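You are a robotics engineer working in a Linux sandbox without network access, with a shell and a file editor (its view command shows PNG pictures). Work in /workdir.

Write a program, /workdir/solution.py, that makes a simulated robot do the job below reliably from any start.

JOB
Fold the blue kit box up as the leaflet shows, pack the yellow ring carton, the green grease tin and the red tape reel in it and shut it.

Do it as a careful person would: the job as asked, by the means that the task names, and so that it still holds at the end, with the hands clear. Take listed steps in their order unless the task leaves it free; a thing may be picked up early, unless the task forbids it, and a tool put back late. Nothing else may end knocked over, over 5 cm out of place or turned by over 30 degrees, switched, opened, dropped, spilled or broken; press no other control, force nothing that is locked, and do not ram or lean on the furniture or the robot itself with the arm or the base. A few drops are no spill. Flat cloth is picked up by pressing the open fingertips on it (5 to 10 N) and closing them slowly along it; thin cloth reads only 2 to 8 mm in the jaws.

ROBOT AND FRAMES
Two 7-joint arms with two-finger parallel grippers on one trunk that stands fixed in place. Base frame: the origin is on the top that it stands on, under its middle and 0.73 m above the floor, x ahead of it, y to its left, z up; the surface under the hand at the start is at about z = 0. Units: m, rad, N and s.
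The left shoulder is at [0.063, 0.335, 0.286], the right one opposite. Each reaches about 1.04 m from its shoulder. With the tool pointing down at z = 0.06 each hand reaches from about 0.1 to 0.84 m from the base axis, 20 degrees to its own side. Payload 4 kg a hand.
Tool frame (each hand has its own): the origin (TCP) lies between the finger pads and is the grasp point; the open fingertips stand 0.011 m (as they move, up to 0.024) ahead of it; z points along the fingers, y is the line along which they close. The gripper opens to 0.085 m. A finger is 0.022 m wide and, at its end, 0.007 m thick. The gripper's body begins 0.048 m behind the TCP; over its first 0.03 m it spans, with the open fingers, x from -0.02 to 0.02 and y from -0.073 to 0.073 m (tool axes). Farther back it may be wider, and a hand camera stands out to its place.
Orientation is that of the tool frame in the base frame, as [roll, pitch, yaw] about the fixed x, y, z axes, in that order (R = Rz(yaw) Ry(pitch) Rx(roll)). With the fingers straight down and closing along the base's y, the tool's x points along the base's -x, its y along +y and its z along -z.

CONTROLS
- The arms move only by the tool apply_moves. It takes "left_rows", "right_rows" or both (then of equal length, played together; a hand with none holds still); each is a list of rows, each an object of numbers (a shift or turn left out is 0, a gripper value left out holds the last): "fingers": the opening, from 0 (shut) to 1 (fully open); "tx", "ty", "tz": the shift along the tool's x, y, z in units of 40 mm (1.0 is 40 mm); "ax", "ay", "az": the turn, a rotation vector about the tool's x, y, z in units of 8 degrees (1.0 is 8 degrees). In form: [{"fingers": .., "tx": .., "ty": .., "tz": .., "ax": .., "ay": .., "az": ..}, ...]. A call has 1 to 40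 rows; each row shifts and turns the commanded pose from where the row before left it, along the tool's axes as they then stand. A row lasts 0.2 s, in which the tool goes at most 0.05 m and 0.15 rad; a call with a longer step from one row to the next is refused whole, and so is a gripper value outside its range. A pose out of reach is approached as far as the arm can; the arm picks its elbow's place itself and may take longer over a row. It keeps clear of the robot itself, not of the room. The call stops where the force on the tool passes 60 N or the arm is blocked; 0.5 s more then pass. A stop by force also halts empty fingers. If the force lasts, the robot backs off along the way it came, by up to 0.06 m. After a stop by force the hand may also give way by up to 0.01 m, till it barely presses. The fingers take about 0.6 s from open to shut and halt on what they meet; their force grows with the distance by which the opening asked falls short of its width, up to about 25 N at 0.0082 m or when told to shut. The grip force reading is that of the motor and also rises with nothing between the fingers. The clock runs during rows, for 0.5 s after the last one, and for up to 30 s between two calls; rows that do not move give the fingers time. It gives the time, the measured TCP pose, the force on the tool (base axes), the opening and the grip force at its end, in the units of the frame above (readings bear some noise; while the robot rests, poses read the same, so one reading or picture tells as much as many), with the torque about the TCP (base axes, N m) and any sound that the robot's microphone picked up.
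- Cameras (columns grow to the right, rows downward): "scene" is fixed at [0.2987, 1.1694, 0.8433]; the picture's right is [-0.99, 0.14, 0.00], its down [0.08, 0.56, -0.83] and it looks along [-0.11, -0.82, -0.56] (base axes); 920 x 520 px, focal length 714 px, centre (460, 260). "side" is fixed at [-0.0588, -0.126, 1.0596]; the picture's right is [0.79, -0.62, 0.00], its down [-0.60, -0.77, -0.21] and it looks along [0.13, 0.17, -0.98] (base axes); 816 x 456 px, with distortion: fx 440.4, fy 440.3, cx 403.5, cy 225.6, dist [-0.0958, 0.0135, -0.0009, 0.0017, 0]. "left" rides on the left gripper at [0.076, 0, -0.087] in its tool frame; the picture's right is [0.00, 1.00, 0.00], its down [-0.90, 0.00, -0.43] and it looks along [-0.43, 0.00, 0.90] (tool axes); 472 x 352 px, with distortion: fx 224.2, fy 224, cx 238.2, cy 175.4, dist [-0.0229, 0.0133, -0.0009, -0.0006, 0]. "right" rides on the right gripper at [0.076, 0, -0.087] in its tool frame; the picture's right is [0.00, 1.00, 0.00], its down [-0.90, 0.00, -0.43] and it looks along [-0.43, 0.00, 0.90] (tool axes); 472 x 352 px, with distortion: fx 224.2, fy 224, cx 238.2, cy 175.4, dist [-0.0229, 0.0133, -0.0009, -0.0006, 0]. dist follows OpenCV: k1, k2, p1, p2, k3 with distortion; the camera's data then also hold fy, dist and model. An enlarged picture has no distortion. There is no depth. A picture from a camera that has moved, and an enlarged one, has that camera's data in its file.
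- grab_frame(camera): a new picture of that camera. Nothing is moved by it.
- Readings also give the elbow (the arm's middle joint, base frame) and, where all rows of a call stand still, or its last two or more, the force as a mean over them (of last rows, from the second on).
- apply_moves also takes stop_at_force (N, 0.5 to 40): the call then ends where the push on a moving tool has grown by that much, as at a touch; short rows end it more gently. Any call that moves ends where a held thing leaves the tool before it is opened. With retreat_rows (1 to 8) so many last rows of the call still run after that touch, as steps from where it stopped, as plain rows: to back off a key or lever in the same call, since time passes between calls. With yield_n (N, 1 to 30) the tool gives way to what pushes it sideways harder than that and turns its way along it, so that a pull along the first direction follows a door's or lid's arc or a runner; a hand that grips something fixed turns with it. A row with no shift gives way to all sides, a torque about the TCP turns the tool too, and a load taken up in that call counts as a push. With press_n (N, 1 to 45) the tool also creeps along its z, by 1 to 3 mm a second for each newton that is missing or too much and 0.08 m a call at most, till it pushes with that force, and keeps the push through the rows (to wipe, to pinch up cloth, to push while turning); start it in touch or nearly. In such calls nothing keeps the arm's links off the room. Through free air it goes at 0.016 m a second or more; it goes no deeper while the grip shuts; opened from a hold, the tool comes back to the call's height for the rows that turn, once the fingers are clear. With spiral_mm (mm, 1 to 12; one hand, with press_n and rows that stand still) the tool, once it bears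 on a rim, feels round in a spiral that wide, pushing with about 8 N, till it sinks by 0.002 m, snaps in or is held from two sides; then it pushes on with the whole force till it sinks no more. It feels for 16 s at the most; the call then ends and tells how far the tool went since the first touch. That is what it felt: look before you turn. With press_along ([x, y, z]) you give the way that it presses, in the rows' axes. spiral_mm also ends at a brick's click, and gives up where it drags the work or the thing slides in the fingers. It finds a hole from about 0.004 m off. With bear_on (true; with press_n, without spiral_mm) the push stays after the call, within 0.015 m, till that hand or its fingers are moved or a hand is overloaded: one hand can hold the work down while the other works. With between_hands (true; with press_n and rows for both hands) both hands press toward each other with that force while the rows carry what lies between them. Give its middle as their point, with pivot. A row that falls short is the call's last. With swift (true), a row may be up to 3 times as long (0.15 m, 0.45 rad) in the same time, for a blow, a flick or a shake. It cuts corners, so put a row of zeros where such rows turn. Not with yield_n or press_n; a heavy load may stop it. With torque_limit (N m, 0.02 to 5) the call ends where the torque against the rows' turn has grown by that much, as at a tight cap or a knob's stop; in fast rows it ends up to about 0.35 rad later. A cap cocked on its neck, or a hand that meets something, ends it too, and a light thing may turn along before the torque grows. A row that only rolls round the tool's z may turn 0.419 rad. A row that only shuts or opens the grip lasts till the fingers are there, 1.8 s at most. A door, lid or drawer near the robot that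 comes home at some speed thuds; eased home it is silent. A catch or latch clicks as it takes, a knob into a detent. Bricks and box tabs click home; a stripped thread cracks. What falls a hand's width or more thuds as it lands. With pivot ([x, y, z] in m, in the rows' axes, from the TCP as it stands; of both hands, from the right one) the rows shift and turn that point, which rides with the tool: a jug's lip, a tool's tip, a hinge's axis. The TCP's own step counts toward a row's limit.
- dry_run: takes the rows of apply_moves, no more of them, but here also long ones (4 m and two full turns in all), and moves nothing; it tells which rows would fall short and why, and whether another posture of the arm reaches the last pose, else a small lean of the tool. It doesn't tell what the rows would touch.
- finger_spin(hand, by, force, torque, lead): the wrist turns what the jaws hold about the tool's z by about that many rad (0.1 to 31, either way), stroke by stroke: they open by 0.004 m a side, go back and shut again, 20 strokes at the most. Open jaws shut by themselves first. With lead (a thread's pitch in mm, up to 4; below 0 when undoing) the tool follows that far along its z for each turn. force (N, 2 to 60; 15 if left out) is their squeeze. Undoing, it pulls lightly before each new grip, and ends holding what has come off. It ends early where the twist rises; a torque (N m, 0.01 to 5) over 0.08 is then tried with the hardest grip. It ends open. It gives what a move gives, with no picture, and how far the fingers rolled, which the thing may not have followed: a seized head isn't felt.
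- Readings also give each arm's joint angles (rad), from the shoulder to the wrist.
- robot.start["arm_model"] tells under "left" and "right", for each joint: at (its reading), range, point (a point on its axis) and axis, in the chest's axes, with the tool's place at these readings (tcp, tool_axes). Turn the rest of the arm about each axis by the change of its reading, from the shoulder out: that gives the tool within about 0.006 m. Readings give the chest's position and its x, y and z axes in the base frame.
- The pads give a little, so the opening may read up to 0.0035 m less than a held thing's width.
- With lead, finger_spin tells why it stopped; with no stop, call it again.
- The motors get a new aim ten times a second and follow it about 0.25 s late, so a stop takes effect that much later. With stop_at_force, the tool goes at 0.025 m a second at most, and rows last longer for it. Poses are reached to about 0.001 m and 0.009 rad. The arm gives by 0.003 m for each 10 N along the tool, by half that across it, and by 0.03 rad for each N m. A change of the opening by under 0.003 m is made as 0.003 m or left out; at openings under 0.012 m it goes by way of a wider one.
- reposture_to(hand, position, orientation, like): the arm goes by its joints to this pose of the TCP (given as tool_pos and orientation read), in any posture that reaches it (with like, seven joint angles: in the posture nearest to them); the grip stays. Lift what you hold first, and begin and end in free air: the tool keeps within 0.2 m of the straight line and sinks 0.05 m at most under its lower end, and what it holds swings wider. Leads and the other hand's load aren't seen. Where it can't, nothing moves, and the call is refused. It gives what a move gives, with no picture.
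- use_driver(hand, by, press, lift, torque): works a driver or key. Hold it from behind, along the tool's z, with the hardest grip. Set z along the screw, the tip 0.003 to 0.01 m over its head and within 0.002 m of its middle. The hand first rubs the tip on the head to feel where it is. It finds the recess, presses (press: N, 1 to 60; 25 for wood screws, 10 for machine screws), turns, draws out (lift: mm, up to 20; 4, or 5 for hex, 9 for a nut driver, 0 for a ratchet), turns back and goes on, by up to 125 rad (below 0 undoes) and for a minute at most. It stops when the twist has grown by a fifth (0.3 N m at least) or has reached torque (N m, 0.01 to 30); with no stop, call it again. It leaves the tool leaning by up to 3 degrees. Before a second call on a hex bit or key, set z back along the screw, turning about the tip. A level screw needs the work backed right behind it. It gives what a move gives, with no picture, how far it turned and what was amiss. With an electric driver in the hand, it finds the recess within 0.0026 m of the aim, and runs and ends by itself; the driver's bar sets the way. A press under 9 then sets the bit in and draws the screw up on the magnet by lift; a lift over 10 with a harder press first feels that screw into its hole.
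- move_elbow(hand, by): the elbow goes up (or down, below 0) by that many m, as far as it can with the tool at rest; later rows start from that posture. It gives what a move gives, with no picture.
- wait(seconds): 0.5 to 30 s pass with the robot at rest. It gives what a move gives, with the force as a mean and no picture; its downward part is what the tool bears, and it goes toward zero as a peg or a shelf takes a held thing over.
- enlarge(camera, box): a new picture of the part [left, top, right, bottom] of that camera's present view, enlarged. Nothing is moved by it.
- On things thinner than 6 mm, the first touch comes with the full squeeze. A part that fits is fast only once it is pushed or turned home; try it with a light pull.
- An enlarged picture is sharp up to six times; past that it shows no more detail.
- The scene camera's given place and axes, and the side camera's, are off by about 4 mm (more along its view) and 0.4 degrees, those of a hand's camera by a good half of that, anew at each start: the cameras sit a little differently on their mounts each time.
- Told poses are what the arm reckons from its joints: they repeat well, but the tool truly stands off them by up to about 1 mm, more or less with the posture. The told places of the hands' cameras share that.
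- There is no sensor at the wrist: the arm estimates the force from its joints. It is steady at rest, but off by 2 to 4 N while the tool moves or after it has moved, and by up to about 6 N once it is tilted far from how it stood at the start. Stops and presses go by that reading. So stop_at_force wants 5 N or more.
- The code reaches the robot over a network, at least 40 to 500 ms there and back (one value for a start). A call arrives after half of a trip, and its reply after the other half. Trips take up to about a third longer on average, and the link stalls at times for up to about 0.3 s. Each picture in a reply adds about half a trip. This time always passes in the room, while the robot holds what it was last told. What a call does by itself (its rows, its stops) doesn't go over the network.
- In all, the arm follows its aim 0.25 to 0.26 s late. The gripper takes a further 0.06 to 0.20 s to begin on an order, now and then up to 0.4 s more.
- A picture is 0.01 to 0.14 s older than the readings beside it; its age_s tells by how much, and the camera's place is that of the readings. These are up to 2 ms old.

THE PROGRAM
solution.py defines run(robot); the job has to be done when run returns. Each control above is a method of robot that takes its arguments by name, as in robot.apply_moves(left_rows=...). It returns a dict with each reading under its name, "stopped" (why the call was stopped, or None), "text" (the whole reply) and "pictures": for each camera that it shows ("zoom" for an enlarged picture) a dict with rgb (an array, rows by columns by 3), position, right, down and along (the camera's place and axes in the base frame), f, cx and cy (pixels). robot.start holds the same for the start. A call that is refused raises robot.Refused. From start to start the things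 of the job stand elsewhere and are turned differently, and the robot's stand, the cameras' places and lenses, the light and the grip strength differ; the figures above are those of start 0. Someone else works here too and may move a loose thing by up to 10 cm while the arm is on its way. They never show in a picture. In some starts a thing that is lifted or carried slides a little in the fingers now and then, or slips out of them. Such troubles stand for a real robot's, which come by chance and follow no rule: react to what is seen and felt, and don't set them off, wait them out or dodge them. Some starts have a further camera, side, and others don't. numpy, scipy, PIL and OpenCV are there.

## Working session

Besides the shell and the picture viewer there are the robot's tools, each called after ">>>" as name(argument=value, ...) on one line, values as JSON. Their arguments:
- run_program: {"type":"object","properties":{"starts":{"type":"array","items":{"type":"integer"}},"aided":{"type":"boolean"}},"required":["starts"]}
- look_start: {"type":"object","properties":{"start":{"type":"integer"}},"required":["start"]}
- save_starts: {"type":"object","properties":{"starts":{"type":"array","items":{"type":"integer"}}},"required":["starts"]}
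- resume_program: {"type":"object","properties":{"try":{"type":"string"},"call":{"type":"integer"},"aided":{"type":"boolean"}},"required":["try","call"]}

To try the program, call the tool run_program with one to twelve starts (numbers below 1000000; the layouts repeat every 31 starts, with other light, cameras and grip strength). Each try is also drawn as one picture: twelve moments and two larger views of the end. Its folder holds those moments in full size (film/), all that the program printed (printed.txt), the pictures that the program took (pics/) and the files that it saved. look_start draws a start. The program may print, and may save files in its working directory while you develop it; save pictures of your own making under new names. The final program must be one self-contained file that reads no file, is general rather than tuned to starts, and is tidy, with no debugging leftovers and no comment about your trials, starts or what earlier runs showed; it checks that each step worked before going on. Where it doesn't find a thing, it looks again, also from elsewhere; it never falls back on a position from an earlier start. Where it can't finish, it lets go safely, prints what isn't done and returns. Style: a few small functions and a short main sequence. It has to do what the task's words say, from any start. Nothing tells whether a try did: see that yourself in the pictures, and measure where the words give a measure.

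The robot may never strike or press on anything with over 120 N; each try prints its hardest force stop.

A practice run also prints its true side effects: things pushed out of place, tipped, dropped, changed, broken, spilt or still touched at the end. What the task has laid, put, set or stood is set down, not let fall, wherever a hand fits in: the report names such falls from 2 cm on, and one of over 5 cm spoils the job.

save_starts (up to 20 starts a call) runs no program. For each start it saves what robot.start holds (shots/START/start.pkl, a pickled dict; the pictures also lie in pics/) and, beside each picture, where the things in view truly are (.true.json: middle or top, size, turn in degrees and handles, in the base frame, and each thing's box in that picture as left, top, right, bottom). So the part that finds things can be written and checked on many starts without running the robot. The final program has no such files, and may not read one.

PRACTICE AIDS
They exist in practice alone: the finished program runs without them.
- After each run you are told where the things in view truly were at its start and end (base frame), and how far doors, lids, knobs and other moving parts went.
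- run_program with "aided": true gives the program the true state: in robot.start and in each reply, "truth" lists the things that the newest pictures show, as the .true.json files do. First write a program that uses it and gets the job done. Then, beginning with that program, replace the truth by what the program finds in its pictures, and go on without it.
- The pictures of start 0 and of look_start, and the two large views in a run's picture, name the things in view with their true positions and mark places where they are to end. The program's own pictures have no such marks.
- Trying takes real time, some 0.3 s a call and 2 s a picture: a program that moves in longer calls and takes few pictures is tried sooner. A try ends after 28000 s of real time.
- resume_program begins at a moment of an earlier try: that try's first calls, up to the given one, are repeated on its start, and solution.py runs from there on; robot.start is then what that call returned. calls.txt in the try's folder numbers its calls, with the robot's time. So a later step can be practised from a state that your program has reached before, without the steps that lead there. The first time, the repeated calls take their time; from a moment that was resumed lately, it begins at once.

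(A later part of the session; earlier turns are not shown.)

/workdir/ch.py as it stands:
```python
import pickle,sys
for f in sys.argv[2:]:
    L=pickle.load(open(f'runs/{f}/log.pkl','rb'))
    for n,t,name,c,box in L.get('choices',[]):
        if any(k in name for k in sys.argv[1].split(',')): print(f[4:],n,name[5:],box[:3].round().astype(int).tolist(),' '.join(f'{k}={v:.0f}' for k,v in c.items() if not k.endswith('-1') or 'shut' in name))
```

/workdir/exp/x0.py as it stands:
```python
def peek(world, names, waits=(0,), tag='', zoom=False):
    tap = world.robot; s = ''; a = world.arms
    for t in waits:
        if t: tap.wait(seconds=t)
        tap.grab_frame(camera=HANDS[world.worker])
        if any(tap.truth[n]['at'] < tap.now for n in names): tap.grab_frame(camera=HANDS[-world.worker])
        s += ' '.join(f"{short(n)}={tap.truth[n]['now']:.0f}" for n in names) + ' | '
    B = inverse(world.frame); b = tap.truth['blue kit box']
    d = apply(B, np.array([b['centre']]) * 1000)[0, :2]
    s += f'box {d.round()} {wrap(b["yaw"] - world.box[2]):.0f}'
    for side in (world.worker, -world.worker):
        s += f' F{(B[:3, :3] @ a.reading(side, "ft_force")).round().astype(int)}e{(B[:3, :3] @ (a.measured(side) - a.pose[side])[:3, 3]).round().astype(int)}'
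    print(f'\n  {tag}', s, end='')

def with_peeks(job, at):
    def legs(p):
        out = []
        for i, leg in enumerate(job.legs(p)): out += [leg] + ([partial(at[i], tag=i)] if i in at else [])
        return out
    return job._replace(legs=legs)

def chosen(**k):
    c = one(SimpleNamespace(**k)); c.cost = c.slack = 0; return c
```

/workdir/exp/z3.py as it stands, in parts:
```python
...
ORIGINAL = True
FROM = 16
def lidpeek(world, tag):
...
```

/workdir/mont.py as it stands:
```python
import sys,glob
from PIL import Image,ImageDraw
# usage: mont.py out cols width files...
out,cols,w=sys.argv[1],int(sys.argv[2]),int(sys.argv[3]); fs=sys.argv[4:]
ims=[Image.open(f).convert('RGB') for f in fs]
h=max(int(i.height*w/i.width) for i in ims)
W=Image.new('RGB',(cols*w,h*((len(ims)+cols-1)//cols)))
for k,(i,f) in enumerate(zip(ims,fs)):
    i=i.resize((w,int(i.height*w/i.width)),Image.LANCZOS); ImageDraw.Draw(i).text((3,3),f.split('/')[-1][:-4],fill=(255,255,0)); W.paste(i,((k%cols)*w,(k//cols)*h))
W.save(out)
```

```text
NOSIDE [24] ls L9/2>90   [43] move L2/15 [52] rs R6/12>89   [72] rbe R3/9>90,90   [83] lbe R3/16>90,90   [95] lfe L8/0>87,91   [107] set carton L4/16 [119] move R3/13 [127] rfe L4/12>91,90   [141] fw L12/0>89,95,84  clicks2 [168] llw R11/2>96   [187] move R5/15 [199] rlw R6/5>94   [220] lf R3/14>44   [240] raise R10/0>22,-0   [252] pack carton L1/17 [269] pack tin R4/9 [283] pack reel R8/12 [300] shut R6/9 ! lf 85/15;>68   [316] shut R5/8 !LOST lf 85/16; Trouble: the box is not as it was
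 ! lf 86/16;[331] shut R3/15 ! lf 86/16; ! x 287/292,y 280/298,fw 45/89,bw 87/53;>54 mv17  Trouble: no way was found to fold the front wall
 ! x 287/292,y 278/298,fw 51/89,l 12/54;[357] move R11/1 ! x 288/292,y 284/298,fw 65/89,bw 89/52; ! y 17/34,fw 58/89,bw 88/52,l 17/53; [370] move R2/15 ! y 19/34,fw 62/89,bw 89/52,l 16/53; ! y -32/-16,fw 60/89,bw 82/52,l 26/53; [377] fw L21/0 ! y -34/-16,fw 58/89,bw 83/52,l 26/53; ! l 21/53,lf 0/12;>89,95,84 mv7 clicks2 [398] shut R6/10 ! l 19/53,lf 0/12; !LOST x 270/278,y -25/24,yaw 171/176,bw 87/51; ! bw 66/51,l 33/53,lf 85/36;>53 mv50  STOP before shut the lid [88, 90, 89, 66, 32, 85, 91, 89, 89, 94, 92, 90, 86, 93]
end 937s cpu 145

start 132: the program ran to its end; ended at 688 s after 308 calls; force stops 0; side effects: none; picture: runs/110_start132/film.png
truly, at the start (base frame, m): blue kit box middle [0.214, 0.049, 0.002], turned -172.0 degrees; yellow ring carton middle [0.186, 0.325, 0.009], turned 36.0 degrees; blue kit box inside top [0.214, 0.047, 0.003], turned -172.0 degrees; green grease tin middle [0.176, -0.363, 0.009], turned 133.0 degrees; red tape reel middle [0.039, -0.222, 0.009], turned 64.0 degrees; leaflet middle [0.511, -0.101, 0.133], turned -90.0 degrees; blue kit box left side middle [0.314, 0.063, 0.002], turned to 0.0 degrees (shut 90.0, open 0.0); blue kit box left front ear middle [0.3, 0.164, 0.002], turned to 0.0 degrees (shut 90.0, open 0.0); blue kit box left back ear middle [0.327, -0.037, 0.002], turned to 0.0 degrees (shut 90.0, open 0.0); blue kit box left lid wing middle [0.332, -0.137, 0.002], turned to 0.0 degrees (shut 90.0, open 0.0); blue kit box lid flap middle [0.253, -0.237, 0.002], turned to 0.0 degrees (shut 90.0, open 0.0); blue kit box front wall middle [0.2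, 0.149, 0.002], turned to -0.0 degrees (shut 90.0, open 0.0); blue kit box back wall middle [0.228, -0.051, 0.002], turned to -0.0 degrees (shut 90.0, open 0.0); blue kit box wall top middle [0.197, 0.172, 0.002], turned to 0.0 degrees (shut 90.0, open 0.0); blue kit box lid middle [0.241, -0.147, 0.002], turned to 0.0 degrees (shut 90.0, open 0.0); blue kit box inner wall middle [0.194, 0.194, 0.002], turned to 0.0 degrees (shut 90.0, open 0.0)
truly, at the end (base frame, m): blue kit box middle [0.314, 0.219, 0.002], turned 179.0 degrees; yellow ring carton middle [0.313, 0.18, 0.012], turned 178.0 degrees; blue kit box inside top [0.314, 0.217, 0.003], turned 179.0 degrees; green grease tin middle [0.334, 0.232, 0.012], turned 158.0 degrees; red tape reel middle [0.272, 0.248, 0.012], turned -37.0 degrees; white wheel adapter middle [0.295, 0.6, 0.03], turned -20.0 degrees; leaflet middle [0.511, -0.101, 0.133], turned -90.0 degrees
truly, parts that move: blue kit box left side turns from 90 (shut) to 0 (open) degrees: 0 at the start, 0 to 148.2 on the way, 89.9 at the end; blue kit box left front ear turns from 90 (shut) to 0 (open) degrees: 0 at the start, -40.6 to 90 on the way, 89.5 at the end; blue kit box left back ear turns from 90 (shut) to 0 (open) degrees: 0 at the start, -40.6 to 90 on the way, 89.3 at the end; blue kit box left lid wing turns from 90 (shut) to 0 (open) degrees: 0 at the start, 0 to 162.6 on the way, 95.1 at the end; blue kit box lid flap turns from 90 (shut) to 0 (open) degrees: 0 at the start, 0 to 88.8 on the way, 85.3 at the end; blue kit box front wall turns from 90 (shut) to 0 (open) degrees: -0 at the start, -0 to 90.6 on the way, 89.3 at the end; blue kit box back wall turns from 90 (shut) to 0 (open) degrees: -0 at the start,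 -0.2 to 90.7 on the way, 86.8 at the end; blue kit box wall top turns from 90 (shut) to 0 (open) degrees: 0 at the start, 0 to 98.1 on the way, 94.7 at the end
[24] ls R9/5>90   [43] move L2/17 [51] rs R7/9>89   [72] lfe L4/10>88,90   [86] lbe L5/10>89,91   [100] rbe R6/9>90,90   [111] rfe R6/11>85,90   [123] move R1/24 [131] fw L4/7>89,95,84  clicks2 [157] llw L5/6>95   [177] rlw R5/10>95   [196] lf L5/9>46   [217] raise R4/9>26,-0   [230] pack carton R6/10 [247] pack tin L7/9 [265] pack reel L6/17 [281] move R1/16 [289] shut R4/9>94   The box is folded, packed and shut.
end 688s cpu 74

start 135: the program ran to its end; ended at 713 s after 352 calls; force stops 0; side effects: none; picture: runs/110_start135/film.png
truly, at the start (base frame, m): blue kit box middle [0.229, 0.183, 0.002], turned 165.0 degrees; yellow ring carton middle [0.18, 0.537, 0.009], turned 111.0 degrees; blue kit box inside top [0.229, 0.181, 0.003], turned 165.0 degrees; green grease tin middle [0.291, -0.16, 0.009], turned -126.0 degrees; red tape reel middle [0.099, -0.174, 0.009], turned 41.0 degrees; blue kit box left back ear middle [0.3, 0.059, 0.002], turned to 0.0 degrees (shut 90.0, open 0.0); blue kit box left side middle [0.327, 0.156, 0.002], turned to 0.0 degrees (shut 90.0, open 0.0); leaflet middle [0.503, 0.247, 0.133], turned -87.0 degrees; blue kit box left lid wing middle [0.266, -0.034, 0.002], turned to 0.0 degrees (shut 90.0, open 0.0); blue kit box back wall middle [0.203, 0.085, 0.002], turned to -0.0 degrees (shut 90.0, open 0.0); blue kit box left front ear middle [0.354, 0.255, 0.002], turned to 0.0 degrees (shut 90.0, open 0.0); blue kit box lid middle [0.178, -0.008, 0.002], turned to 0.0 degrees (shut 90.0, open 0.0); blue kit box front wall middle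 [0.256, 0.281, 0.002], turned to -0.0 degrees (shut 90.0, open 0.0); blue kit box lid flap middle [0.154, -0.096, 0.002], turned to 0.0 degrees (shut 90.0, open 0.0); blue kit box wall top middle [0.262, 0.303, 0.002], turned to 0.0 degrees (shut 90.0, open 0.0); blue kit box right back ear middle [0.106, 0.112, 0.002], turned to 0.0 degrees (shut 90.0, open 0.0)
truly, at the end (base frame, m): blue kit box middle [0.26, 0.283, 0.002], turned 176.0 degrees; yellow ring carton middle [0.256, 0.244, 0.012], turned -4.0 degrees; blue kit box inside top [0.26, 0.281, 0.003], turned 176.0 degrees; green grease tin middle [0.289, 0.301, 0.012], turned -12.0 degrees; red tape reel middle [0.226, 0.32, 0.012], turned -63.0 degrees; blue kit box wall top middle [0.265, 0.361, 0.04], turned to 94.8 degrees (shut 90.0, open 0.0); blue kit box right front ear middle [0.208, 0.365, 0.021], turned to 89.5 degrees (shut 90.0, open 0.0); blue kit box front wall middle [0.265, 0.364, 0.021], turned to 89.3 degrees (shut 90.0, open 0.0); blue kit box lid flap middle [0.265, 0.353, 0.023], turned to 85.3 degrees (shut 90.0, open 0.0); blue kit box inner wall middle [0.265, 0.357, 0.021], turned to 84.1 degrees (shut 90.0, open 0.0); blue kit box lid middle [0.259, 0.276, 0.039], turned to 94.0 degrees (shut 90.0, open 0.0); blue kit box left front ear middle [0.322, 0.357, 0.02], turned to 89.5 degrees (shut 90.0, open 0.0); blue kit box right lid wing middle [0.183, 0.283, 0.025], turned to 93.0 degrees (shut 90.0, open 0.0); blue kit box right side middle [0.178, 0.288, 0.021], turned to 89.8 degrees (shut 90.0, open 0.0); blue kit box left lid wing middle [0.337, 0.273, 0.025], turned to 89.0 degrees (shut 90.0, open 0.0); blue kit box left side middle [0.341, 0.277, 0.021], turned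 to 91.4 degrees (shut 90.0, open 0.0)
truly, parts that move: blue kit box left back ear turns from 90 (shut) to 0 (open) degrees: 0 at the start, -41.2 to 90 on the way, 89.3 at the end; blue kit box left side turns from 90 (shut) to 0 (open) degrees: 0 at the start, 0 to 144.7 on the way, 91.4 at the end; blue kit box left lid wing turns from 90 (shut) to 0 (open) degrees: 0 at the start, 0 to 156.9 on the way, 89 at the end; blue kit box back wall turns from 90 (shut) to 0 (open) degrees: -0 at the start, -0.3 to 90.6 on the way, 86.8 at the end; blue kit box left front ear turns from 90 (shut) to 0 (open) degrees: 0 at the start, -41.2 to 90 on the way, 89.5 at the end; blue kit box lid turns from 90 (shut) to 0 (open) degrees: 0 at the start, -0.8 to 94 on the way, 94 at the end; blue kit box front wall turns from 90 (shut) to 0 (open) degrees: -0 at the start, -0 to 90.7 on the way, 89.3 at the end; blue kit box lid flap turns from 90 (shut) to 0 (open) degrees: 0 at the start, 0 to 90.7 on the way, 85.3 at the end
NOSIDE [25] ls L6/3 Trouble: the edge has slipped off the pad
[52] ls L4/10>92   [72] rs R13/2>89   [92] rbe R4/10>92,89   [103] lbe R2/16>90,92  >90,92   [120] lfe L7/9>87,92   [134] move R8/12 *leaflet moved 5* [145] rfe L9/8>88,89   [158] fw L9/9>89,95,84  clicks2 [184] llw L13/5>4   [206] llw L14/1>87   [227] move R5/15 [236] rlw R5/5 ! x 250/253; ! x 256/259;>93 mv7  [254] lf R4/14 ! x 256/259;>48   [271] raise R11/0>23,-0   [284] pack carton L1/16 [299] pack tin R3/11 [314] pack reel R5/18 (drift 603 short 2 @323) (drift 512 short 1 @325) [333] shut R6/9>94   The box is folded, packed and shut.
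end 713s cpu 80

start 117: the program ran to its end; ended at 941 s after 358 calls; force stops 0; side effects: none; picture: runs/110_start117/film.png
truly, at the start (base frame, m): blue kit box middle [0.149, -0.158, 0.002], turned 164.0 degrees; yellow ring carton middle [-0.005, 0.222, 0.009], turned 54.0 degrees; blue kit box inside top [0.148, -0.16, 0.003], turned 164.0 degrees; red tape reel middle [0.292, -0.361, 0.009], turned -136.0 degrees; leaflet middle [0.471, -0.248, 0.133], turned -91.0 degrees; blue kit box left front ear middle [0.273, -0.087, 0.002], turned to 0.0 degrees (shut 90.0, open 0.0); blue kit box inner wall middle [0.188, -0.017, 0.002], turned to 0.0 degrees (shut 90.0, open 0.0); blue kit box wall top middle [0.182, -0.039, 0.002], turned to 0.0 degrees (shut 90.0, open 0.0); blue kit box left side middle [0.246, -0.185, 0.002], turned to 0.0 degrees (shut 90.0, open 0.0); blue kit box front wall middle [0.176, -0.061, 0.002], turned to -0.0 degrees (shut 90.0, open 0.0); blue kit box left lid wing middle [0.183, -0.375, 0.002], turned to 0.0 degrees (shut 90.0, open 0.0); blue kit box left back ear middle [0.219, -0.282, 0.002], turned to 0.0 degrees (shut 90.0, open 0.0); blue kit box right front ear middle [0.079, -0.032, 0.002], turned to 0.0 degrees (shut 90.0, open 0.0)
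truly, at the end (base frame, m): blue kit box middle [0.325, 0.227, 0.002], turned 170.0 degrees; yellow ring carton middle [0.316, 0.189, 0.012], turned 170.0 degrees; blue kit box inside top [0.325, 0.225, 0.003], turned 170.0 degrees; green grease tin middle [0.36, 0.247, 0.012], turned 113.0 degrees; red tape reel middle [0.296, 0.248, 0.012], turned -148.0 degrees; leaflet middle [0.471, -0.248, 0.133], turned -91.0 degrees; blue kit box lid flap middle [0.314, 0.165, 0.193], turned to 17.9 degrees (shut 90.0, open 0.0); white wheel adapter middle [0.245, 0.45, 0.03], turned -20.0 degrees; blue kit box wall top middle [0.338, 0.304, 0.04], turned to 92.1 degrees (shut 90.0, open 0.0); blue kit box front wall middle [0.339, 0.307, 0.021], turned to 89.2 degrees (shut 90.0, open 0.0); blue kit box inner wall middle [0.337, 0.3, 0.021], turned to 86.9 degrees (shut 90.0, open 0.0); blue kit box left front ear middle [0.394, 0.295, 0.021], turned to 89.5 degrees (shut 90.0, open 0.0); leaflet middle [0.464, 0.73, 0.133], turned -90.0 degrees; blue kit box right front ear middle [0.282, 0.314, 0.021], turned to 89.5 degrees (shut 90.0, open 0.0); blue kit box left lid wing middle [0.388, 0.141, 0.105], turned to 90.1 degrees (shut 90.0, open 0.0); blue kit box right lid wing middle [0.238, 0.167, 0.105], turned to 94.3 degrees (shut 90.0, open 0.0)
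truly, parts that move: blue kit box left front ear turns from 90 (shut) to 0 (open) degrees: 0 at the start, -41.9 to 90.1 on the way, 89.5 at the end; blue kit box inner wall turns from 90 (shut) to 0 (open) degrees: 0 at the start, 0 to 100.7 on the way, 86.9 at the end; blue kit box wall top turns from 90 (shut) to 0 (open) degrees: 0 at the start, 0 to 92.3 on the way, 92.1 at the end; blue kit box left side turns from 90 (shut) to 0 (open) degrees: 0 at the start, 0 to 148.2 on the way, 90 at the end; blue kit box front wall turns from 90 (shut) to 0 (open) degrees: -0 at the start, -0 to 90.7 on the way, 89.2 at the end; blue kit box left lid wing turns from 90 (shut) to 0 (open) degrees: 0 at the start, 0 to 164.5 on the way, 90.1 at the end; blue kit box left back ear turns from 90 (shut) to 0 (open) degrees: 0 at the start, -42 to 91.4 on the way, 89.1 at the end; blue kit box right front ear turns from 90 (shut) to 0 (open) degrees: 0 at the start, -41.4 to 90 on the way, 89.5 at the end
[23] ls R9/0>91   [46] move L2/14 [53] rs R4/10>90   [72] lfe L2/15>88,91   [85] rfe R8/4>85,90   [97] rbe R12/0>89,90   [112] lbe L17/0>91,91   [126] move L4/7 [135] fw R6/6>89,92,87  clicks2 [164] move L3/12 [172] rlw L5/6>94   [188] llw R7/5>90 mv7  [208] move L2/15 [216] lf R5/10>46   [236] raise L17/1>23,-0   [254] set carton L28/0 (drift 136 short 1 @262) !LOST ; [276] pack carton L4/22 [289] pack tin R7/16 [313] pack reel L10/9 [332] move L1/16 [340] shut R6/6 ! l 97/67,lf 85/18;>67   The box is folded, packed and shut.
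end 941s cpu 109

start 118: the program ran to its end; ended at 528 s after 272 calls; force stops 0; side effects: none; picture: runs/110_start118/film.png
truly, at the start (base frame, m): blue kit box middle [0.206, 0.097, 0.002], turned -176.0 degrees; yellow ring carton middle [0.313, 0.296, 0.009], turned 131.0 degrees; blue kit box inside top [0.206, 0.095, 0.003], turned -176.0 degrees; green grease tin middle [0.039, -0.106, 0.009], turned 51.0 degrees; red tape reel middle [0.37, -0.202, 0.009], turned -33.0 degrees; leaflet middle [0.528, 0.028, 0.133], turned -90.0 degrees; blue kit box left lid wing middle [0.309, -0.097, 0.002], turned to 0.0 degrees (shut 90.0, open 0.0); blue kit box left back ear middle [0.312, 0.003, 0.002], turned to 0.0 degrees (shut 90.0, open 0.0); blue kit box lid middle [0.218, -0.1, 0.002], turned to 0.0 degrees (shut 90.0, open 0.0); blue kit box left front ear middle [0.3, 0.205, 0.002], turned to 0.0 degrees (shut 90.0, open 0.0); blue kit box back wall middle [0.212, -0.004, 0.002], turned to -0.0 degrees (shut 90.0, open 0.0); blue kit box lid flap middle [0.223, -0.191, 0.002], turned to 0.0 degrees (shut 90.0, open 0.0); blue kit box left side middle [0.307, 0.103, 0.002], turned to 0.0 degrees (shut 90.0, open 0.0); blue kit box right lid wing middle [0.126, -0.108, 0.002], turned to 0.0 degrees (shut 90.0, open 0.0); blue kit box right back ear middle [0.111, -0.009, 0.002], turned to 0.0 degrees (shut 90.0, open 0.0); blue kit box inner wall middle [0.197, 0.243, 0.002], turned to 0.0 degrees (shut 90.0, open 0.0)
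truly, at the end (base frame, m): blue kit box middle [0.298, -0.201, 0.002], turned -159.0 degrees; yellow ring carton middle [0.313, 0.296, 0.009], turned 131.0 degrees; blue kit box inside top [0.299, -0.202, 0.003], turned -159.0 degrees; green grease tin middle [0.039, -0.106, 0.009], turned 51.0 degrees; red tape reel middle [0.485, -0.312, 0.009], turned 7.0 degrees; blue kit box left back ear middle [0.382, -0.253, 0.021], turned to 88.3 degrees (shut 90.0, open 0.0); blue kit box right back ear middle [0.271, -0.294, 0.021], turned to 91.1 degrees (shut 90.0, open 0.0); blue kit box back wall middle [0.334, -0.295, 0.002], turned to -0.0 degrees (shut 90.0, open 0.0); blue kit box left side middle [0.374, -0.171, 0.021], turned to 89.9 degrees (shut 90.0, open 0.0); blue kit box wall top middle [0.27, -0.127, 0.04], turned to 93.6 degrees (shut 90.0, open 0.0); blue kit box left front ear middle [0.323, -0.107, 0.021], turned to 89.5 degrees (shut 90.0, open 0.0); blue kit box right side middle [0.222, -0.23, 0.021], turned to 90.2 degrees (shut 90.0, open 0.0); blue kit box inner wall middle [0.271, -0.131, 0.021], turned to 85.3 degrees (shut 90.0, open 0.0); blue kit box front wall middle [0.269, -0.124, 0.021], turned to 89.3 degrees (shut 90.0, open 0.0); blue kit box lid middle [0.369, -0.385, 0.002], turned to 0.0 degrees (shut 90.0, open 0.0); blue kit box left lid wing middle [0.455, -0.354, 0.002], turned to 0.0 degrees (shut 90.0, open 0.0)
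truly, parts that move: blue kit box left lid wing turns from 90 (shut) to 0 (open) degrees: 0 at the start, -0.1 to 0.1 on the way, 0 at the end; blue kit box left back ear turns from 90 (shut) to 0 (open) degrees: 0 at the start, -41.6 to 88.6 on the way, 88.3 at the end; blue kit box lid turns from 90 (shut) to 0 (open) degrees: 0 at the start, -0.4 to 0.1 on the way, 0 at the end; blue kit box left front ear turns from 90 (shut) to 0 (open) degrees: 0 at the start, -41.6 to 91.1 on the way, 89.5 at the end; blue kit box back wall turns from 90 (shut) to 0 (open) degrees: -0 at the start, -0.1 to 0.9 on the way, -0 at the end; blue kit box lid flap turns from 90 (shut) to 0 (open) degrees: 0 at the start, 0 to 0.2 on the way, 0.2 at the end; blue kit box left side turns from 90 (shut) to 0 (open) degrees: 0 at the start, 0 to 150.6 on the way, 89.9 at the end; blue kit box right lid wing turns from 90 (shut) to 0 (open) degrees: 0 at the start, 0 to 0.4 on the way, 0.4 at the end
NOSIDE [22] ls L7/7>91   [42] rs R20/-1>90   [60] lfe L3/13>86,91   [72] lbe L2/12>89,91  >89,91   [91] rfe R7/11 !LOST y 98/76,yaw -177/-161,rfe 86/52;>52,90 mv22  [106] rfe R6/4>89,90   [118] rbe R8/1>91,90   [130] move L9/6 [138] fw L4/11>89,94,85  clicks2 [162] llw R10/2 Trouble: the card gives no resistance
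[189] llw R10/6 Trouble: the card gives no resistance
[217] llw R10/5 Trouble: the card gives no resistance
[245] llw R10/5 Trouble: the card gives no resistance
STOP before fold the left lid wing [89, 91, 90, 0, 0, 0, 89, 88, 88, 0, 91, 88, 90, 0]
end 527s cpu 71

start 120: the program ran to its end; ended at 720 s after 327 calls; force stops 0; side effects: none; picture: runs/110_start120/film.png
truly, at the start (base frame, m): blue kit box middle [0.237, 0.023, 0.002], turned -167.0 degrees; yellow ring carton middle [0.102, 0.21, 0.009], turned 123.0 degrees; blue kit box inside top [0.238, 0.021, 0.003], turned -167.0 degrees; green grease tin middle [0.216, -0.367, 0.009], turned -156.0 degrees; red tape reel middle [0.073, -0.136, 0.009], turned -157.0 degrees; leaflet middle [0.489, -0.011, 0.133], turned -86.0 degrees; blue kit box left side middle [0.336, 0.046, 0.002], turned to 0.0 degrees (shut 90.0, open 0.0); blue kit box left front ear middle [0.312, 0.146, 0.002], turned to 0.0 degrees (shut 90.0, open 0.0); blue kit box left back ear middle [0.358, -0.052, 0.002], turned to 0.0 degrees (shut 90.0, open 0.0); blue kit box lid flap middle [0.304, -0.258, 0.002], turned to 0.0 degrees (shut 90.0, open 0.0); blue kit box left lid wing middle [0.372, -0.15, 0.002], turned to 0.0 degrees (shut 90.0, open 0.0); blue kit box front wall middle [0.214, 0.122, 0.002], turned to -0.0 degrees (shut 90.0, open 0.0); blue kit box lid middle [0.283, -0.169, 0.002], turned to 0.0 degrees (shut 90.0, open 0.0); blue kit box wall top middle [0.209, 0.144, 0.002], turned to 0.0 degrees (shut 90.0, open 0.0); blue kit box back wall middle [0.261, -0.076, 0.002], turned to -0.0 degrees (shut 90.0, open 0.0); blue kit box inner wall middle [0.203, 0.166, 0.002], turned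 to 0.0 degrees (shut 90.0, open 0.0)
truly, at the end (base frame, m): blue kit box middle [0.274, 0.21, 0.002], turned 170.0 degrees; yellow ring carton middle [0.27, 0.171, 0.012], turned -9.0 degrees; blue kit box inside top [0.274, 0.208, 0.003], turned 170.0 degrees; green grease tin middle [0.293, 0.23, 0.012], turned 130.0 degrees; red tape reel middle [0.235, 0.231, 0.012], turned 170.0 degrees; blue kit box wall top middle [0.287, 0.287, 0.04], turned to 93.7 degrees (shut 90.0, open 0.0); blue kit box right front ear middle [0.231, 0.296, 0.02], turned to 89.5 degrees (shut 90.0, open 0.0); blue kit box front wall middle [0.288, 0.29, 0.021], turned to 89.3 degrees (shut 90.0, open 0.0); blue kit box lid flap middle [0.286, 0.279, 0.023], turned to 85.1 degrees (shut 90.0, open 0.0); blue kit box inner wall middle [0.287, 0.283, 0.021], turned to 85.3 degrees (shut 90.0, open 0.0); white wheel adapter middle [0.295, 0.6, 0.03], turned -20.0 degrees; blue kit box left front ear middle [0.344, 0.277, 0.021], turned to 89.5 degrees (shut 90.0, open 0.0); blue kit box lid middle [0.273, 0.203, 0.039], turned to 94.2 degrees (shut 90.0, open 0.0); blue kit box right lid wing middle [0.199, 0.218, 0.024], turned to 94.6 degrees (shut 90.0, open 0.0); blue kit box right side middle [0.194, 0.223, 0.021], turned to 91.1 degrees (shut 90.0, open 0.0); blue kit box left lid wing middle [0.348, 0.192, 0.024], turned to 96.4 degrees (shut 90.0, open 0.0)
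truly, parts that move: blue kit box left side turns from 90 (shut) to 0 (open) degrees: 0 at the start, 0 to 150.9 on the way, 90.3 at the end; blue kit box left front ear turns from 90 (shut) to 0 (open) degrees: 0 at the start, -41.8 to 91.2 on the way, 89.5 at the end; blue kit box left back ear turns from 90 (shut) to 0 (open) degrees: 0 at the start, -41.7 to 89.6 on the way, 89.3 at the end; blue kit box lid flap turns from 90 (shut) to 0 (open) degrees: 0 at the start, 0 to 89.3 on the way, 85.1 at the end; blue kit box left lid wing turns from 90 (shut) to 0 (open) degrees: 0 at the start, 0 to 165.2 on the way, 96.4 at the end; blue kit box front wall turns from 90 (shut) to 0 (open) degrees: -0 at the start, -0.1 to 90.7 on the way, 89.3 at the end; blue kit box lid turns from 90 (shut) to 0 (open) degrees: 0 at the start, -0.3 to 94.2 on the way, 94.2 at the end; blue kit box wall top turns from 90 (shut) to 0 (open) degrees: 0 at the start, 0 to 97.9 on the way, 93.7 at the end
[24] ls L8/7>91   [45] move L4/6 *leaflet moved 2* [53] rs R8/6 (drift 121 short 1 @54)>90   [71] rbe R5/10>91,90   [84] move R2/23 [93] lbe R3/16>89,91   [106] move R1/16 [114] lfe L5/6>91,91   [127] move R2/16 [135] rfe L3/14>90,90   [148] fw L12/-0>89,94,85  clicks2 [173] rlw L5/6>95   [193] move R2/15 [202] llw L5/5>97   [220] lf L13/-1>47 mv5  [243] raise R4/15>24,0   [259] pack carton R3/15 [276] pack tin R7/6 [292] pack reel L7/13 [308] shut R11/9>94   The box is folded, packed and shut.
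end 720s cpu 103

start 121: the program ran to its end; ended at 760 s after 377 calls; force stops 0; side effects: none; picture: runs/110_start121/film.png
truly, at the start (base frame, m): blue kit box middle [0.227, 0.173, 0.002], turned 142.0 degrees; yellow ring carton middle [0.248, 0.41, 0.009], turned 31.0 degrees; blue kit box inside top [0.226, 0.172, 0.003], turned 142.0 degrees; green grease tin middle [0.206, -0.302, 0.009], turned -118.0 degrees; red tape reel middle [0.075, -0.23, 0.009], turned -105.0 degrees; leaflet middle [0.492, 0.118, 0.133], turned -86.0 degrees; blue kit box inner wall middle [0.318, 0.289, 0.002], turned to 0.0 degrees (shut 90.0, open 0.0); blue kit box wall top middle [0.304, 0.271, 0.002], turned to 0.0 degrees (shut 90.0, open 0.0); blue kit box left back ear middle [0.244, 0.032, 0.002], turned to 0.0 degrees (shut 90.0, open 0.0); blue kit box left front ear middle [0.37, 0.192, 0.002], turned to 0.0 degrees (shut 90.0, open 0.0); blue kit box left side middle [0.307, 0.111, 0.002], turned to -0.0 degrees (shut 90.0, open 0.0); blue kit box front wall middle [0.29, 0.253, 0.002], turned to 0.0 degrees (shut 90.0, open 0.0); blue kit box left lid wing middle [0.176, -0.04, 0.002], turned to 0.0 degrees (shut 90.0, open 0.0); blue kit box right front ear middle [0.211, 0.316, 0.002], turned to 0.0 degrees (shut 90.0, open 0.0); blue kit box back wall middle [0.165, 0.094, 0.002], turned to -0.0 degrees (shut 90.0, open 0.0); blue kit box lid middle [0.105, 0.018, 0.002], turned to 0.0 degrees (shut 90.0, open 0.0)
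truly, at the end (base frame, m): blue kit box middle [0.283, -0.007, 0.002], turned -171.0 degrees; yellow ring carton middle [0.283, -0.047, 0.012], turned 9.0 degrees; blue kit box inside top [0.283, -0.009, 0.003], turned -171.0 degrees; green grease tin middle [0.313, 0.019, 0.012], turned 74.0 degrees; red tape reel middle [0.235, 0.009, 0.012], turned 169.0 degrees; white wheel adapter middle [0.295, 0.7, 0.03], turned -20.0 degrees; leaflet middle [0.514, 0.98, 0.133], turned -90.0 degrees
truly, parts that move: blue kit box inner wall turns from 90 (shut) to 0 (open) degrees: 0 at the start, 0 to 101.5 on the way, 85.6 at the end; blue kit box wall top turns from 90 (shut) to 0 (open) degrees: 0 at the start, 0 to 93.7 on the way, 93.4 at the end; blue kit box left back ear turns from 90 (shut) to 0 (open) degrees: 0 at the start, -34.2 to 89.9 on the way, 89.2 at the end; blue kit box left front ear turns from 90 (shut) to 0 (open) degrees: 0 at the start, -34.2 to 91.3 on the way, 89.5 at the end; blue kit box left side turns from 90 (shut) to 0 (open) degrees: -0 at the start, -0 to 142.6 on the way, 89.6 at the end; blue kit box front wall turns from 90 (shut) to 0 (open) degrees: 0 at the start, -0.1 to 90.9 on the way, 89.2 at the end; blue kit box left lid wing turns from 90 (shut) to 0 (open) degrees: 0 at the start, 0 to 157.5 on the way, 93.1 at the end; blue kit box right front ear turns from 90 (shut) to 0 (open) degrees: 0 at the start, -41.4 to 91.2 on the way, 89.5 at the end
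[25] ls L16/-1>86   [48] move L0/28 [55] rs R6/10>90   [72] lbe L6/7>89,86   [85] lfe R4/15>86,87   [103] rfe R14/3>87,90   [119] rbe R13/0>90,90   [133] move L2/15 [142] fw L5/6>89,94,85  clicks2 [169] llw R15/5>6   [194] llw R12/5>93   [214] move L2/16 [223] rlw R6/10>97   [243] lf R6/9 Trouble: the edge has slipped off the pad
[269] lf R5/9>49   [288] raise R3/15>24,-0   [304] pack carton L3/20 [319] pack tin L1/19 [335] pack reel L6/10 [350] move L1/16 [357] shut R7/3>94   The box is folded, packed and shut.
end 760s cpu 100

start 122: the program ran to its end; ended at 689 s after 334 calls; force stops 0; side effects: none; picture: runs/110_start122/film.png
truly, at the start (base frame, m): blue kit box middle [0.18, 0.131, 0.002], turned 144.0 degrees; yellow ring carton middle [0.146, 0.541, 0.009], turned -122.0 degrees; blue kit box inside top [0.179, 0.13, 0.003], turned 144.0 degrees; green grease tin middle [0.087, -0.238, 0.009], turned -158.0 degrees; red tape reel middle [0.26, -0.116, 0.009], turned 80.0 degrees; blue kit box left side middle [0.262, 0.072, 0.002], turned to 0.0 degrees (shut 90.0, open 0.0); blue kit box left front ear middle [0.322, 0.155, 0.002], turned to 0.0 degrees (shut 90.0, open 0.0); leaflet middle [0.515, 0.261, 0.133], turned -87.0 degrees; blue kit box left back ear middle [0.202, -0.009, 0.002], turned to 0.0 degrees (shut 90.0, open 0.0); blue kit box front wall middle [0.24, 0.213, 0.002], turned to -0.0 degrees (shut 90.0, open 0.0); blue kit box wall top middle [0.253, 0.232, 0.002], turned to 0.0 degrees (shut 90.0, open 0.0); blue kit box inner wall middle [0.266, 0.25, 0.002], turned to 0.0 degrees (shut 90.0, open 0.0); blue kit box back wall middle [0.12, 0.049, 0.002], turned to -0.0 degrees (shut 90.0, open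 0.0); white wheel adapter middle [0.295, 0.8, 0.03], turned -20.0 degrees; blue kit box left lid wing middle [0.136, -0.084, 0.002], turned to 0.0 degrees (shut 90.0, open 0.0); blue kit box right side middle [0.098, 0.191, 0.002], turned to 0.0 degrees (shut 90.0, open 0.0)
truly, at the end (base frame, m): blue kit box middle [0.305, 0.207, 0.002], turned 178.0 degrees; yellow ring carton middle [0.303, 0.167, 0.012], turned 178.0 degrees; blue kit box inside top [0.305, 0.205, 0.003], turned 178.0 degrees; green grease tin middle [0.335, 0.232, 0.012], turned 44.0 degrees; red tape reel middle [0.273, 0.231, 0.012], turned 49.0 degrees; white wheel adapter middle [0.295, 0.8, 0.03], turned -20.0 degrees; blue kit box wall top middle [0.307, 0.285, 0.04], turned to 94.6 degrees (shut 90.0, open 0.0)
truly, parts that move: blue kit box left side turns from 90 (shut) to 0 (open) degrees: 0 at the start, 0 to 145.7 on the way, 89.7 at the end; blue kit box left front ear turns from 90 (shut) to 0 (open) degrees: 0 at the start, -35.4 to 93.1 on the way, 89.5 at the end; blue kit box left back ear turns from 90 (shut) to 0 (open) degrees: 0 at the start, -35.4 to 90.5 on the way, 89.3 at the end; blue kit box front wall turns from 90 (shut) to 0 (open) degrees: -0 at the start, -0.1 to 90.8 on the way, 89.3 at the end; blue kit box wall top turns from 90 (shut) to 0 (open) degrees: 0 at the start, 0 to 94.8 on the way, 94.6 at the end; blue kit box inner wall turns from 90 (shut) to 0 (open) degrees: 0 at the start, 0 to 100.7 on the way, 84.4 at the end; blue kit box back wall turns from 90 (shut) to 0 (open) degrees: -0 at the start, -0.2 to 90.6 on the way, 86.9 at the end; blue kit box left lid wing turns from 90 (shut) to 0 (open) degrees: 0 at the start, 0 to 170.8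 on the way, 97.3 at the end
NOSIDE  (drift 188 short 1 @5)[23] ls L7/5>88   [43] set reel R4/16 [57] move L1/16 [64] rs R4/10>90   [86] lfe L3/15>86,88   [98] lbe L4/7>90,89   [112] rbe R10/1>91,91   [125] rfe R17/3>88,91   [137] move R1/18 [146] fw L8/4>89,95,84  clicks2 [169] llw R21/0>98   [188] move R1/21 [196] rlw L5/5>96   [215] move L1/16 [225] lf R7/6>45   [247] move L5/2 [256] raise R2/15>23,0   [268] pack carton L1/18 [281] pack tin L9/9 [299] pack reel L2/14 [315] shut R4/9>94   The box is folded, packed and shut.
end 689s cpu 94

start 123: the program ran to its end; ended at 755 s after 339 calls; force stops 0; side effects: none; picture: runs/110_start123/film.png
truly, at the start (base frame, m): blue kit box middle [0.243, 0.266, 0.002], turned 152.0 degrees; yellow ring carton middle [0.208, 0.552, 0.009], turned -59.0 degrees; blue kit box inside top [0.242, 0.264, 0.003], turned 152.0 degrees; green grease tin middle [0.208, -0.167, 0.009], turned -93.0 degrees; red tape reel middle [0.127, -0.168, 0.009], turned -44.0 degrees; leaflet middle [0.49, 0.121, 0.133], turned -91.0 degrees; blue kit box left back ear middle [0.286, 0.13, 0.002], turned to 0.0 degrees (shut 90.0, open 0.0); blue kit box left lid wing middle [0.231, 0.046, 0.002], turned to 0.0 degrees (shut 90.0, open 0.0); blue kit box left side middle [0.332, 0.219, 0.002], turned to 0.0 degrees (shut 90.0, open 0.0); blue kit box back wall middle [0.196, 0.176, 0.002], turned to -0.0 degrees (shut 90.0, open 0.0); blue kit box lid middle [0.151, 0.091, 0.002], turned to 0.0 degrees (shut 90.0, open 0.0); blue kit box left front ear middle [0.38, 0.31, 0.002], turned to 0.0 degrees (shut 90.0, open 0.0); white wheel adapter middle [0.295, 0.8, 0.03], turned -20.0 degrees; blue kit box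 lid flap middle [0.109, 0.01, 0.002], turned to 0.0 degrees (shut 90.0, open 0.0); blue kit box front wall middle [0.29, 0.355, 0.002], turned to -0.0 degrees (shut 90.0, open 0.0); blue kit box right back ear middle [0.107, 0.223, 0.002], turned to 0.0 degrees (shut 90.0, open 0.0)
truly, at the end (base frame, m): blue kit box middle [0.274, 0.213, 0.002], turned -179.0 degrees; yellow ring carton middle [0.271, 0.174, 0.012], turned -180.0 degrees; blue kit box inside top [0.274, 0.212, 0.003], turned -179.0 degrees; green grease tin middle [0.306, 0.239, 0.012], turned 98.0 degrees; red tape reel middle [0.24, 0.242, 0.012], turned -120.0 degrees; blue kit box wall top middle [0.273, 0.292, 0.04], turned to 94.0 degrees (shut 90.0, open 0.0); blue kit box left front ear middle [0.33, 0.292, 0.021], turned to 89.5 degrees (shut 90.0, open 0.0); blue kit box front wall middle [0.273, 0.295, 0.021], turned to 89.3 degrees (shut 90.0, open 0.0); blue kit box lid flap middle [0.273, 0.283, 0.022], turned to 85.0 degrees (shut 90.0, open 0.0); blue kit box inner wall middle [0.273, 0.288, 0.021], turned to 85.0 degrees (shut 90.0, open 0.0); blue kit box right front ear middle [0.216, 0.291, 0.02], turned to 89.5 degrees (shut 90.0, open 0.0); blue kit box lid middle [0.274, 0.206, 0.039], turned to 94.3 degrees (shut 90.0, open 0.0); blue kit box left lid wing middle [0.349, 0.209, 0.024], turned to 95.6 degrees (shut 90.0, open 0.0); blue kit box left side middle [0.355, 0.214, 0.021], turned to 89.6 degrees (shut 90.0, open 0.0); blue kit box right lid wing middle [0.198, 0.208, 0.024], turned to 96.1 degrees (shut 90.0, open 0.0); blue kit box right side middle [0.193, 0.212, 0.021], turned to 91.9 degrees (shut 90.0, open 0.0)
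truly, parts that move: blue kit box left back ear turns from 90 (shut) to 0 (open) degrees: 0 at the start, -38.8 to 89.7 on the way, 89.2 at the end; blue kit box left lid wing turns from 90 (shut) to 0 (open) degrees: 0 at the start, 0 to 163.2 on the way, 95.6 at the end; blue kit box left side turns from 90 (shut) to 0 (open) degrees: 0 at the start, 0 to 143.9 on the way, 89.6 at the end; blue kit box back wall turns from 90 (shut) to 0 (open) degrees: -0 at the start, -0.2 to 90.3 on the way, 86.9 at the end; blue kit box lid turns from 90 (shut) to 0 (open) degrees: 0 at the start, -0.7 to 94.3 on the way, 94.3 at the end; blue kit box left front ear turns from 90 (shut) to 0 (open) degrees: 0 at the start, -38.8 to 90.1 on the way, 89.5 at the end; blue kit box lid flap turns from 90 (shut) to 0 (open) degrees: 0 at the start, 0 to 93.2 on the way, 85 at the end; blue kit box front wall turns from 90 (shut) to 0 (open) degrees: -0 at the start, -0 to 90.7 on the way, 89.3 at the end
NOSIDE [24] ls L20/-1>88   [47] move L1/24 [55] rs R6/10>89   [73] rbe R5/5>92,89   [84] lbe R4/12>88,88  >88,88   [102] lfe L16/0>89,89   [115] move R3/12 [124] rfe L4/12 ! y 382/379; ! y 383/380;>89,90   [138] move L3/15 [146] fw L8/6>89,94,85  clicks2 [171] llw R13/6>96   [189] move R7/7 [196] rlw R5/5>96   [213] lf R3/14>49   [229] move R4/11 [238] raise R3/17>27,-0   [251] pack carton L1/15 ! ring carton unseen off 80;  Trouble: the ring carton is not where it was
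[274] pack carton L1/17 [287] pack tin R2/15 [304] pack reel L4/15 [321] shut R5/9>94   The box is folded, packed and shut.
end 755s cpu 118

start 147: the program ran to its end; ended at 743 s after 304 calls; force stops 0; side effects: none; picture: runs/110_start147/film.png
truly, at the start (base frame, m): blue kit box middle [0.25, -0.25, 0.002], turned -121.0 degrees; yellow ring carton middle [0.099, -0.049, 0.009], turned 67.0 degrees; blue kit box inside top [0.251, -0.251, 0.003], turned -121.0 degrees; green grease tin middle [0.6, -0.377, 0.009], turned -82.0 degrees; red tape reel middle [0.325, -0.593, 0.009], turned 67.0 degrees; leaflet middle [0.448, -0.094, 0.133], turned -34.0 degrees; blue kit box right lid wing middle [0.372, -0.433, 0.002], turned to 0.0 degrees (shut 90.0, open 0.0); blue kit box lid flap middle [0.496, -0.401, 0.002], turned to 0.0 degrees (shut 90.0, open 0.0); blue kit box lid middle [0.418, -0.353, 0.002], turned to 0.0 degrees (shut 90.0, open 0.0); blue kit box right back ear middle [0.283, -0.389, 0.002], turned to 0.0 degrees (shut 90.0, open 0.0); blue kit box back wall middle [0.336, -0.303, 0.002], turned to -0.0 degrees (shut 90.0, open 0.0); blue kit box left back ear middle [0.388, -0.217, 0.002], turned to 0.0 degrees (shut 90.0, open 0.0); blue kit box left lid wing middle [0.468, -0.277, 0.002], turned to 0.0 degrees (shut 90.0, open 0.0); blue kit box left side middle [0.303, -0.164, 0.002], turned to 0.0 degrees (shut 90.0, open 0.0); blue kit box right side middle [0.197, -0.337, 0.002], turned to 0.0 degrees (shut 90.0, open 0.0)
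truly, at the end (base frame, m): blue kit box middle [0.311, -0.314, 0.002], turned -142.0 degrees; yellow ring carton middle [0.331, -0.343, 0.012], turned -141.0 degrees; blue kit box inside top [0.312, -0.316, 0.003], turned -142.0 degrees; green grease tin middle [0.321, -0.282, 0.012], turned -54.0 degrees; red tape reel middle [0.268, -0.318, 0.012], turned 170.0 degrees
truly, parts that move: blue kit box right lid wing turns from 90 (shut) to 0 (open) degrees: 0 at the start, 0 to 167.6 on the way, 94.7 at the end; blue kit box lid flap turns from 90 (shut) to 0 (open) degrees: 0 at the start, 0 to 93.6 on the way, 85.1 at the end; blue kit box lid turns from 90 (shut) to 0 (open) degrees: 0 at the start, -0.7 to 94.2 on the way, 94.2 at the end; blue kit box right back ear turns from 90 (shut) to 0 (open) degrees: 0 at the start, -53.9 to 90.3 on the way, 89.3 at the end; blue kit box back wall turns from 90 (shut) to 0 (open) degrees: -0 at the start, -0.2 to 90.5 on the way, 86.9 at the end; blue kit box left back ear turns from 90 (shut) to 0 (open) degrees: 0 at the start, -41.6 to 91.6 on the way, 89.3 at the end; blue kit box left lid wing turns from 90 (shut) to 0 (open) degrees: 0 at the start, 0 to 157.3 on the way, 94.6 at the end; blue kit box left side turns from 90 (shut) to 0 (open) degrees: 0 at the start, 0 to 146.3 on the way, 89.9 at the end
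NOSIDE [25] ls L15/-2>90   [44] move L1/15 [51] rs R10/3>92   [68] lfe L1/15>90,90   [80] rbe R3/16>90,92   [94] lbe R6/11>92,90   [108] rfe R21/10>87,92   [122] move R1/16 [129] fw L3/9>89,94,85  clicks2 [155] rlw R10/13>95   [176] llw R17/7>95   [199] lf R10/14>50   [220] raise R1/15>23,4   [232] set carton L16/2 [243] pack carton L7/6 [256] pack tin R7/8 [270] pack reel R4/14 [287] shut R4/15>94   The box is folded, packed and shut.
end 743s cpu 73
```

```bash
cd /workdir; P=runs/110_start117/pics; python mont.py v/a.png 4 450 $(ls $P/*.png | tail -4) $(ls runs/110_start130/pics/*.png | awk -F/ '{split($NF,a,"_"); if (a[1]>335 && a[1]<356) print}' | head -4); python ch.py shut 110_start117 110_start130 110_start128 110_start124; sed -i 's/^FROM = 16/FROM = 9/; s/^SPLIT = .*/SPLIT = [14, 17]/' exp/z3.py; ./mk2 exp/r1.py exp/x0.py exp/x6.py exp/z3.py
```

```text
start117 340 the lid [325, 226, 170] side=-1 along1=5 roll1=11 flip1=180 along-1=3 roll-1=2 flip-1=0
start130 300 the lid [289, 279, 171] side=-1 along1=7 roll1=14 flip1=0 along-1=2 roll-1=1 flip-1=0
start130 316 the lid [290, 280, 171] side=-1 along1=5 roll1=11 flip1=0 along-1=1 roll-1=1 flip-1=0
start130 331 the lid [290, 281, 171] side=-1 along1=-11 roll1=-5 flip1=180 along-1=11 roll-1=4 flip-1=0
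start130 398 the lid [270, -25, 171] side=-1 along1=11 roll1=12 flip1=180 along-1=2 roll-1=2 flip-1=0
start128 337 the lid [306, 7, -166] side=-1 along1=-0 roll1=-1 flip1=0 along-1=10 roll-1=12 flip-1=0
start124 321 the lid [281, 13, -177] side=-1 along1=5 roll1=4 flip1=0 along-1=7 roll-1=9 flip-1=0
```

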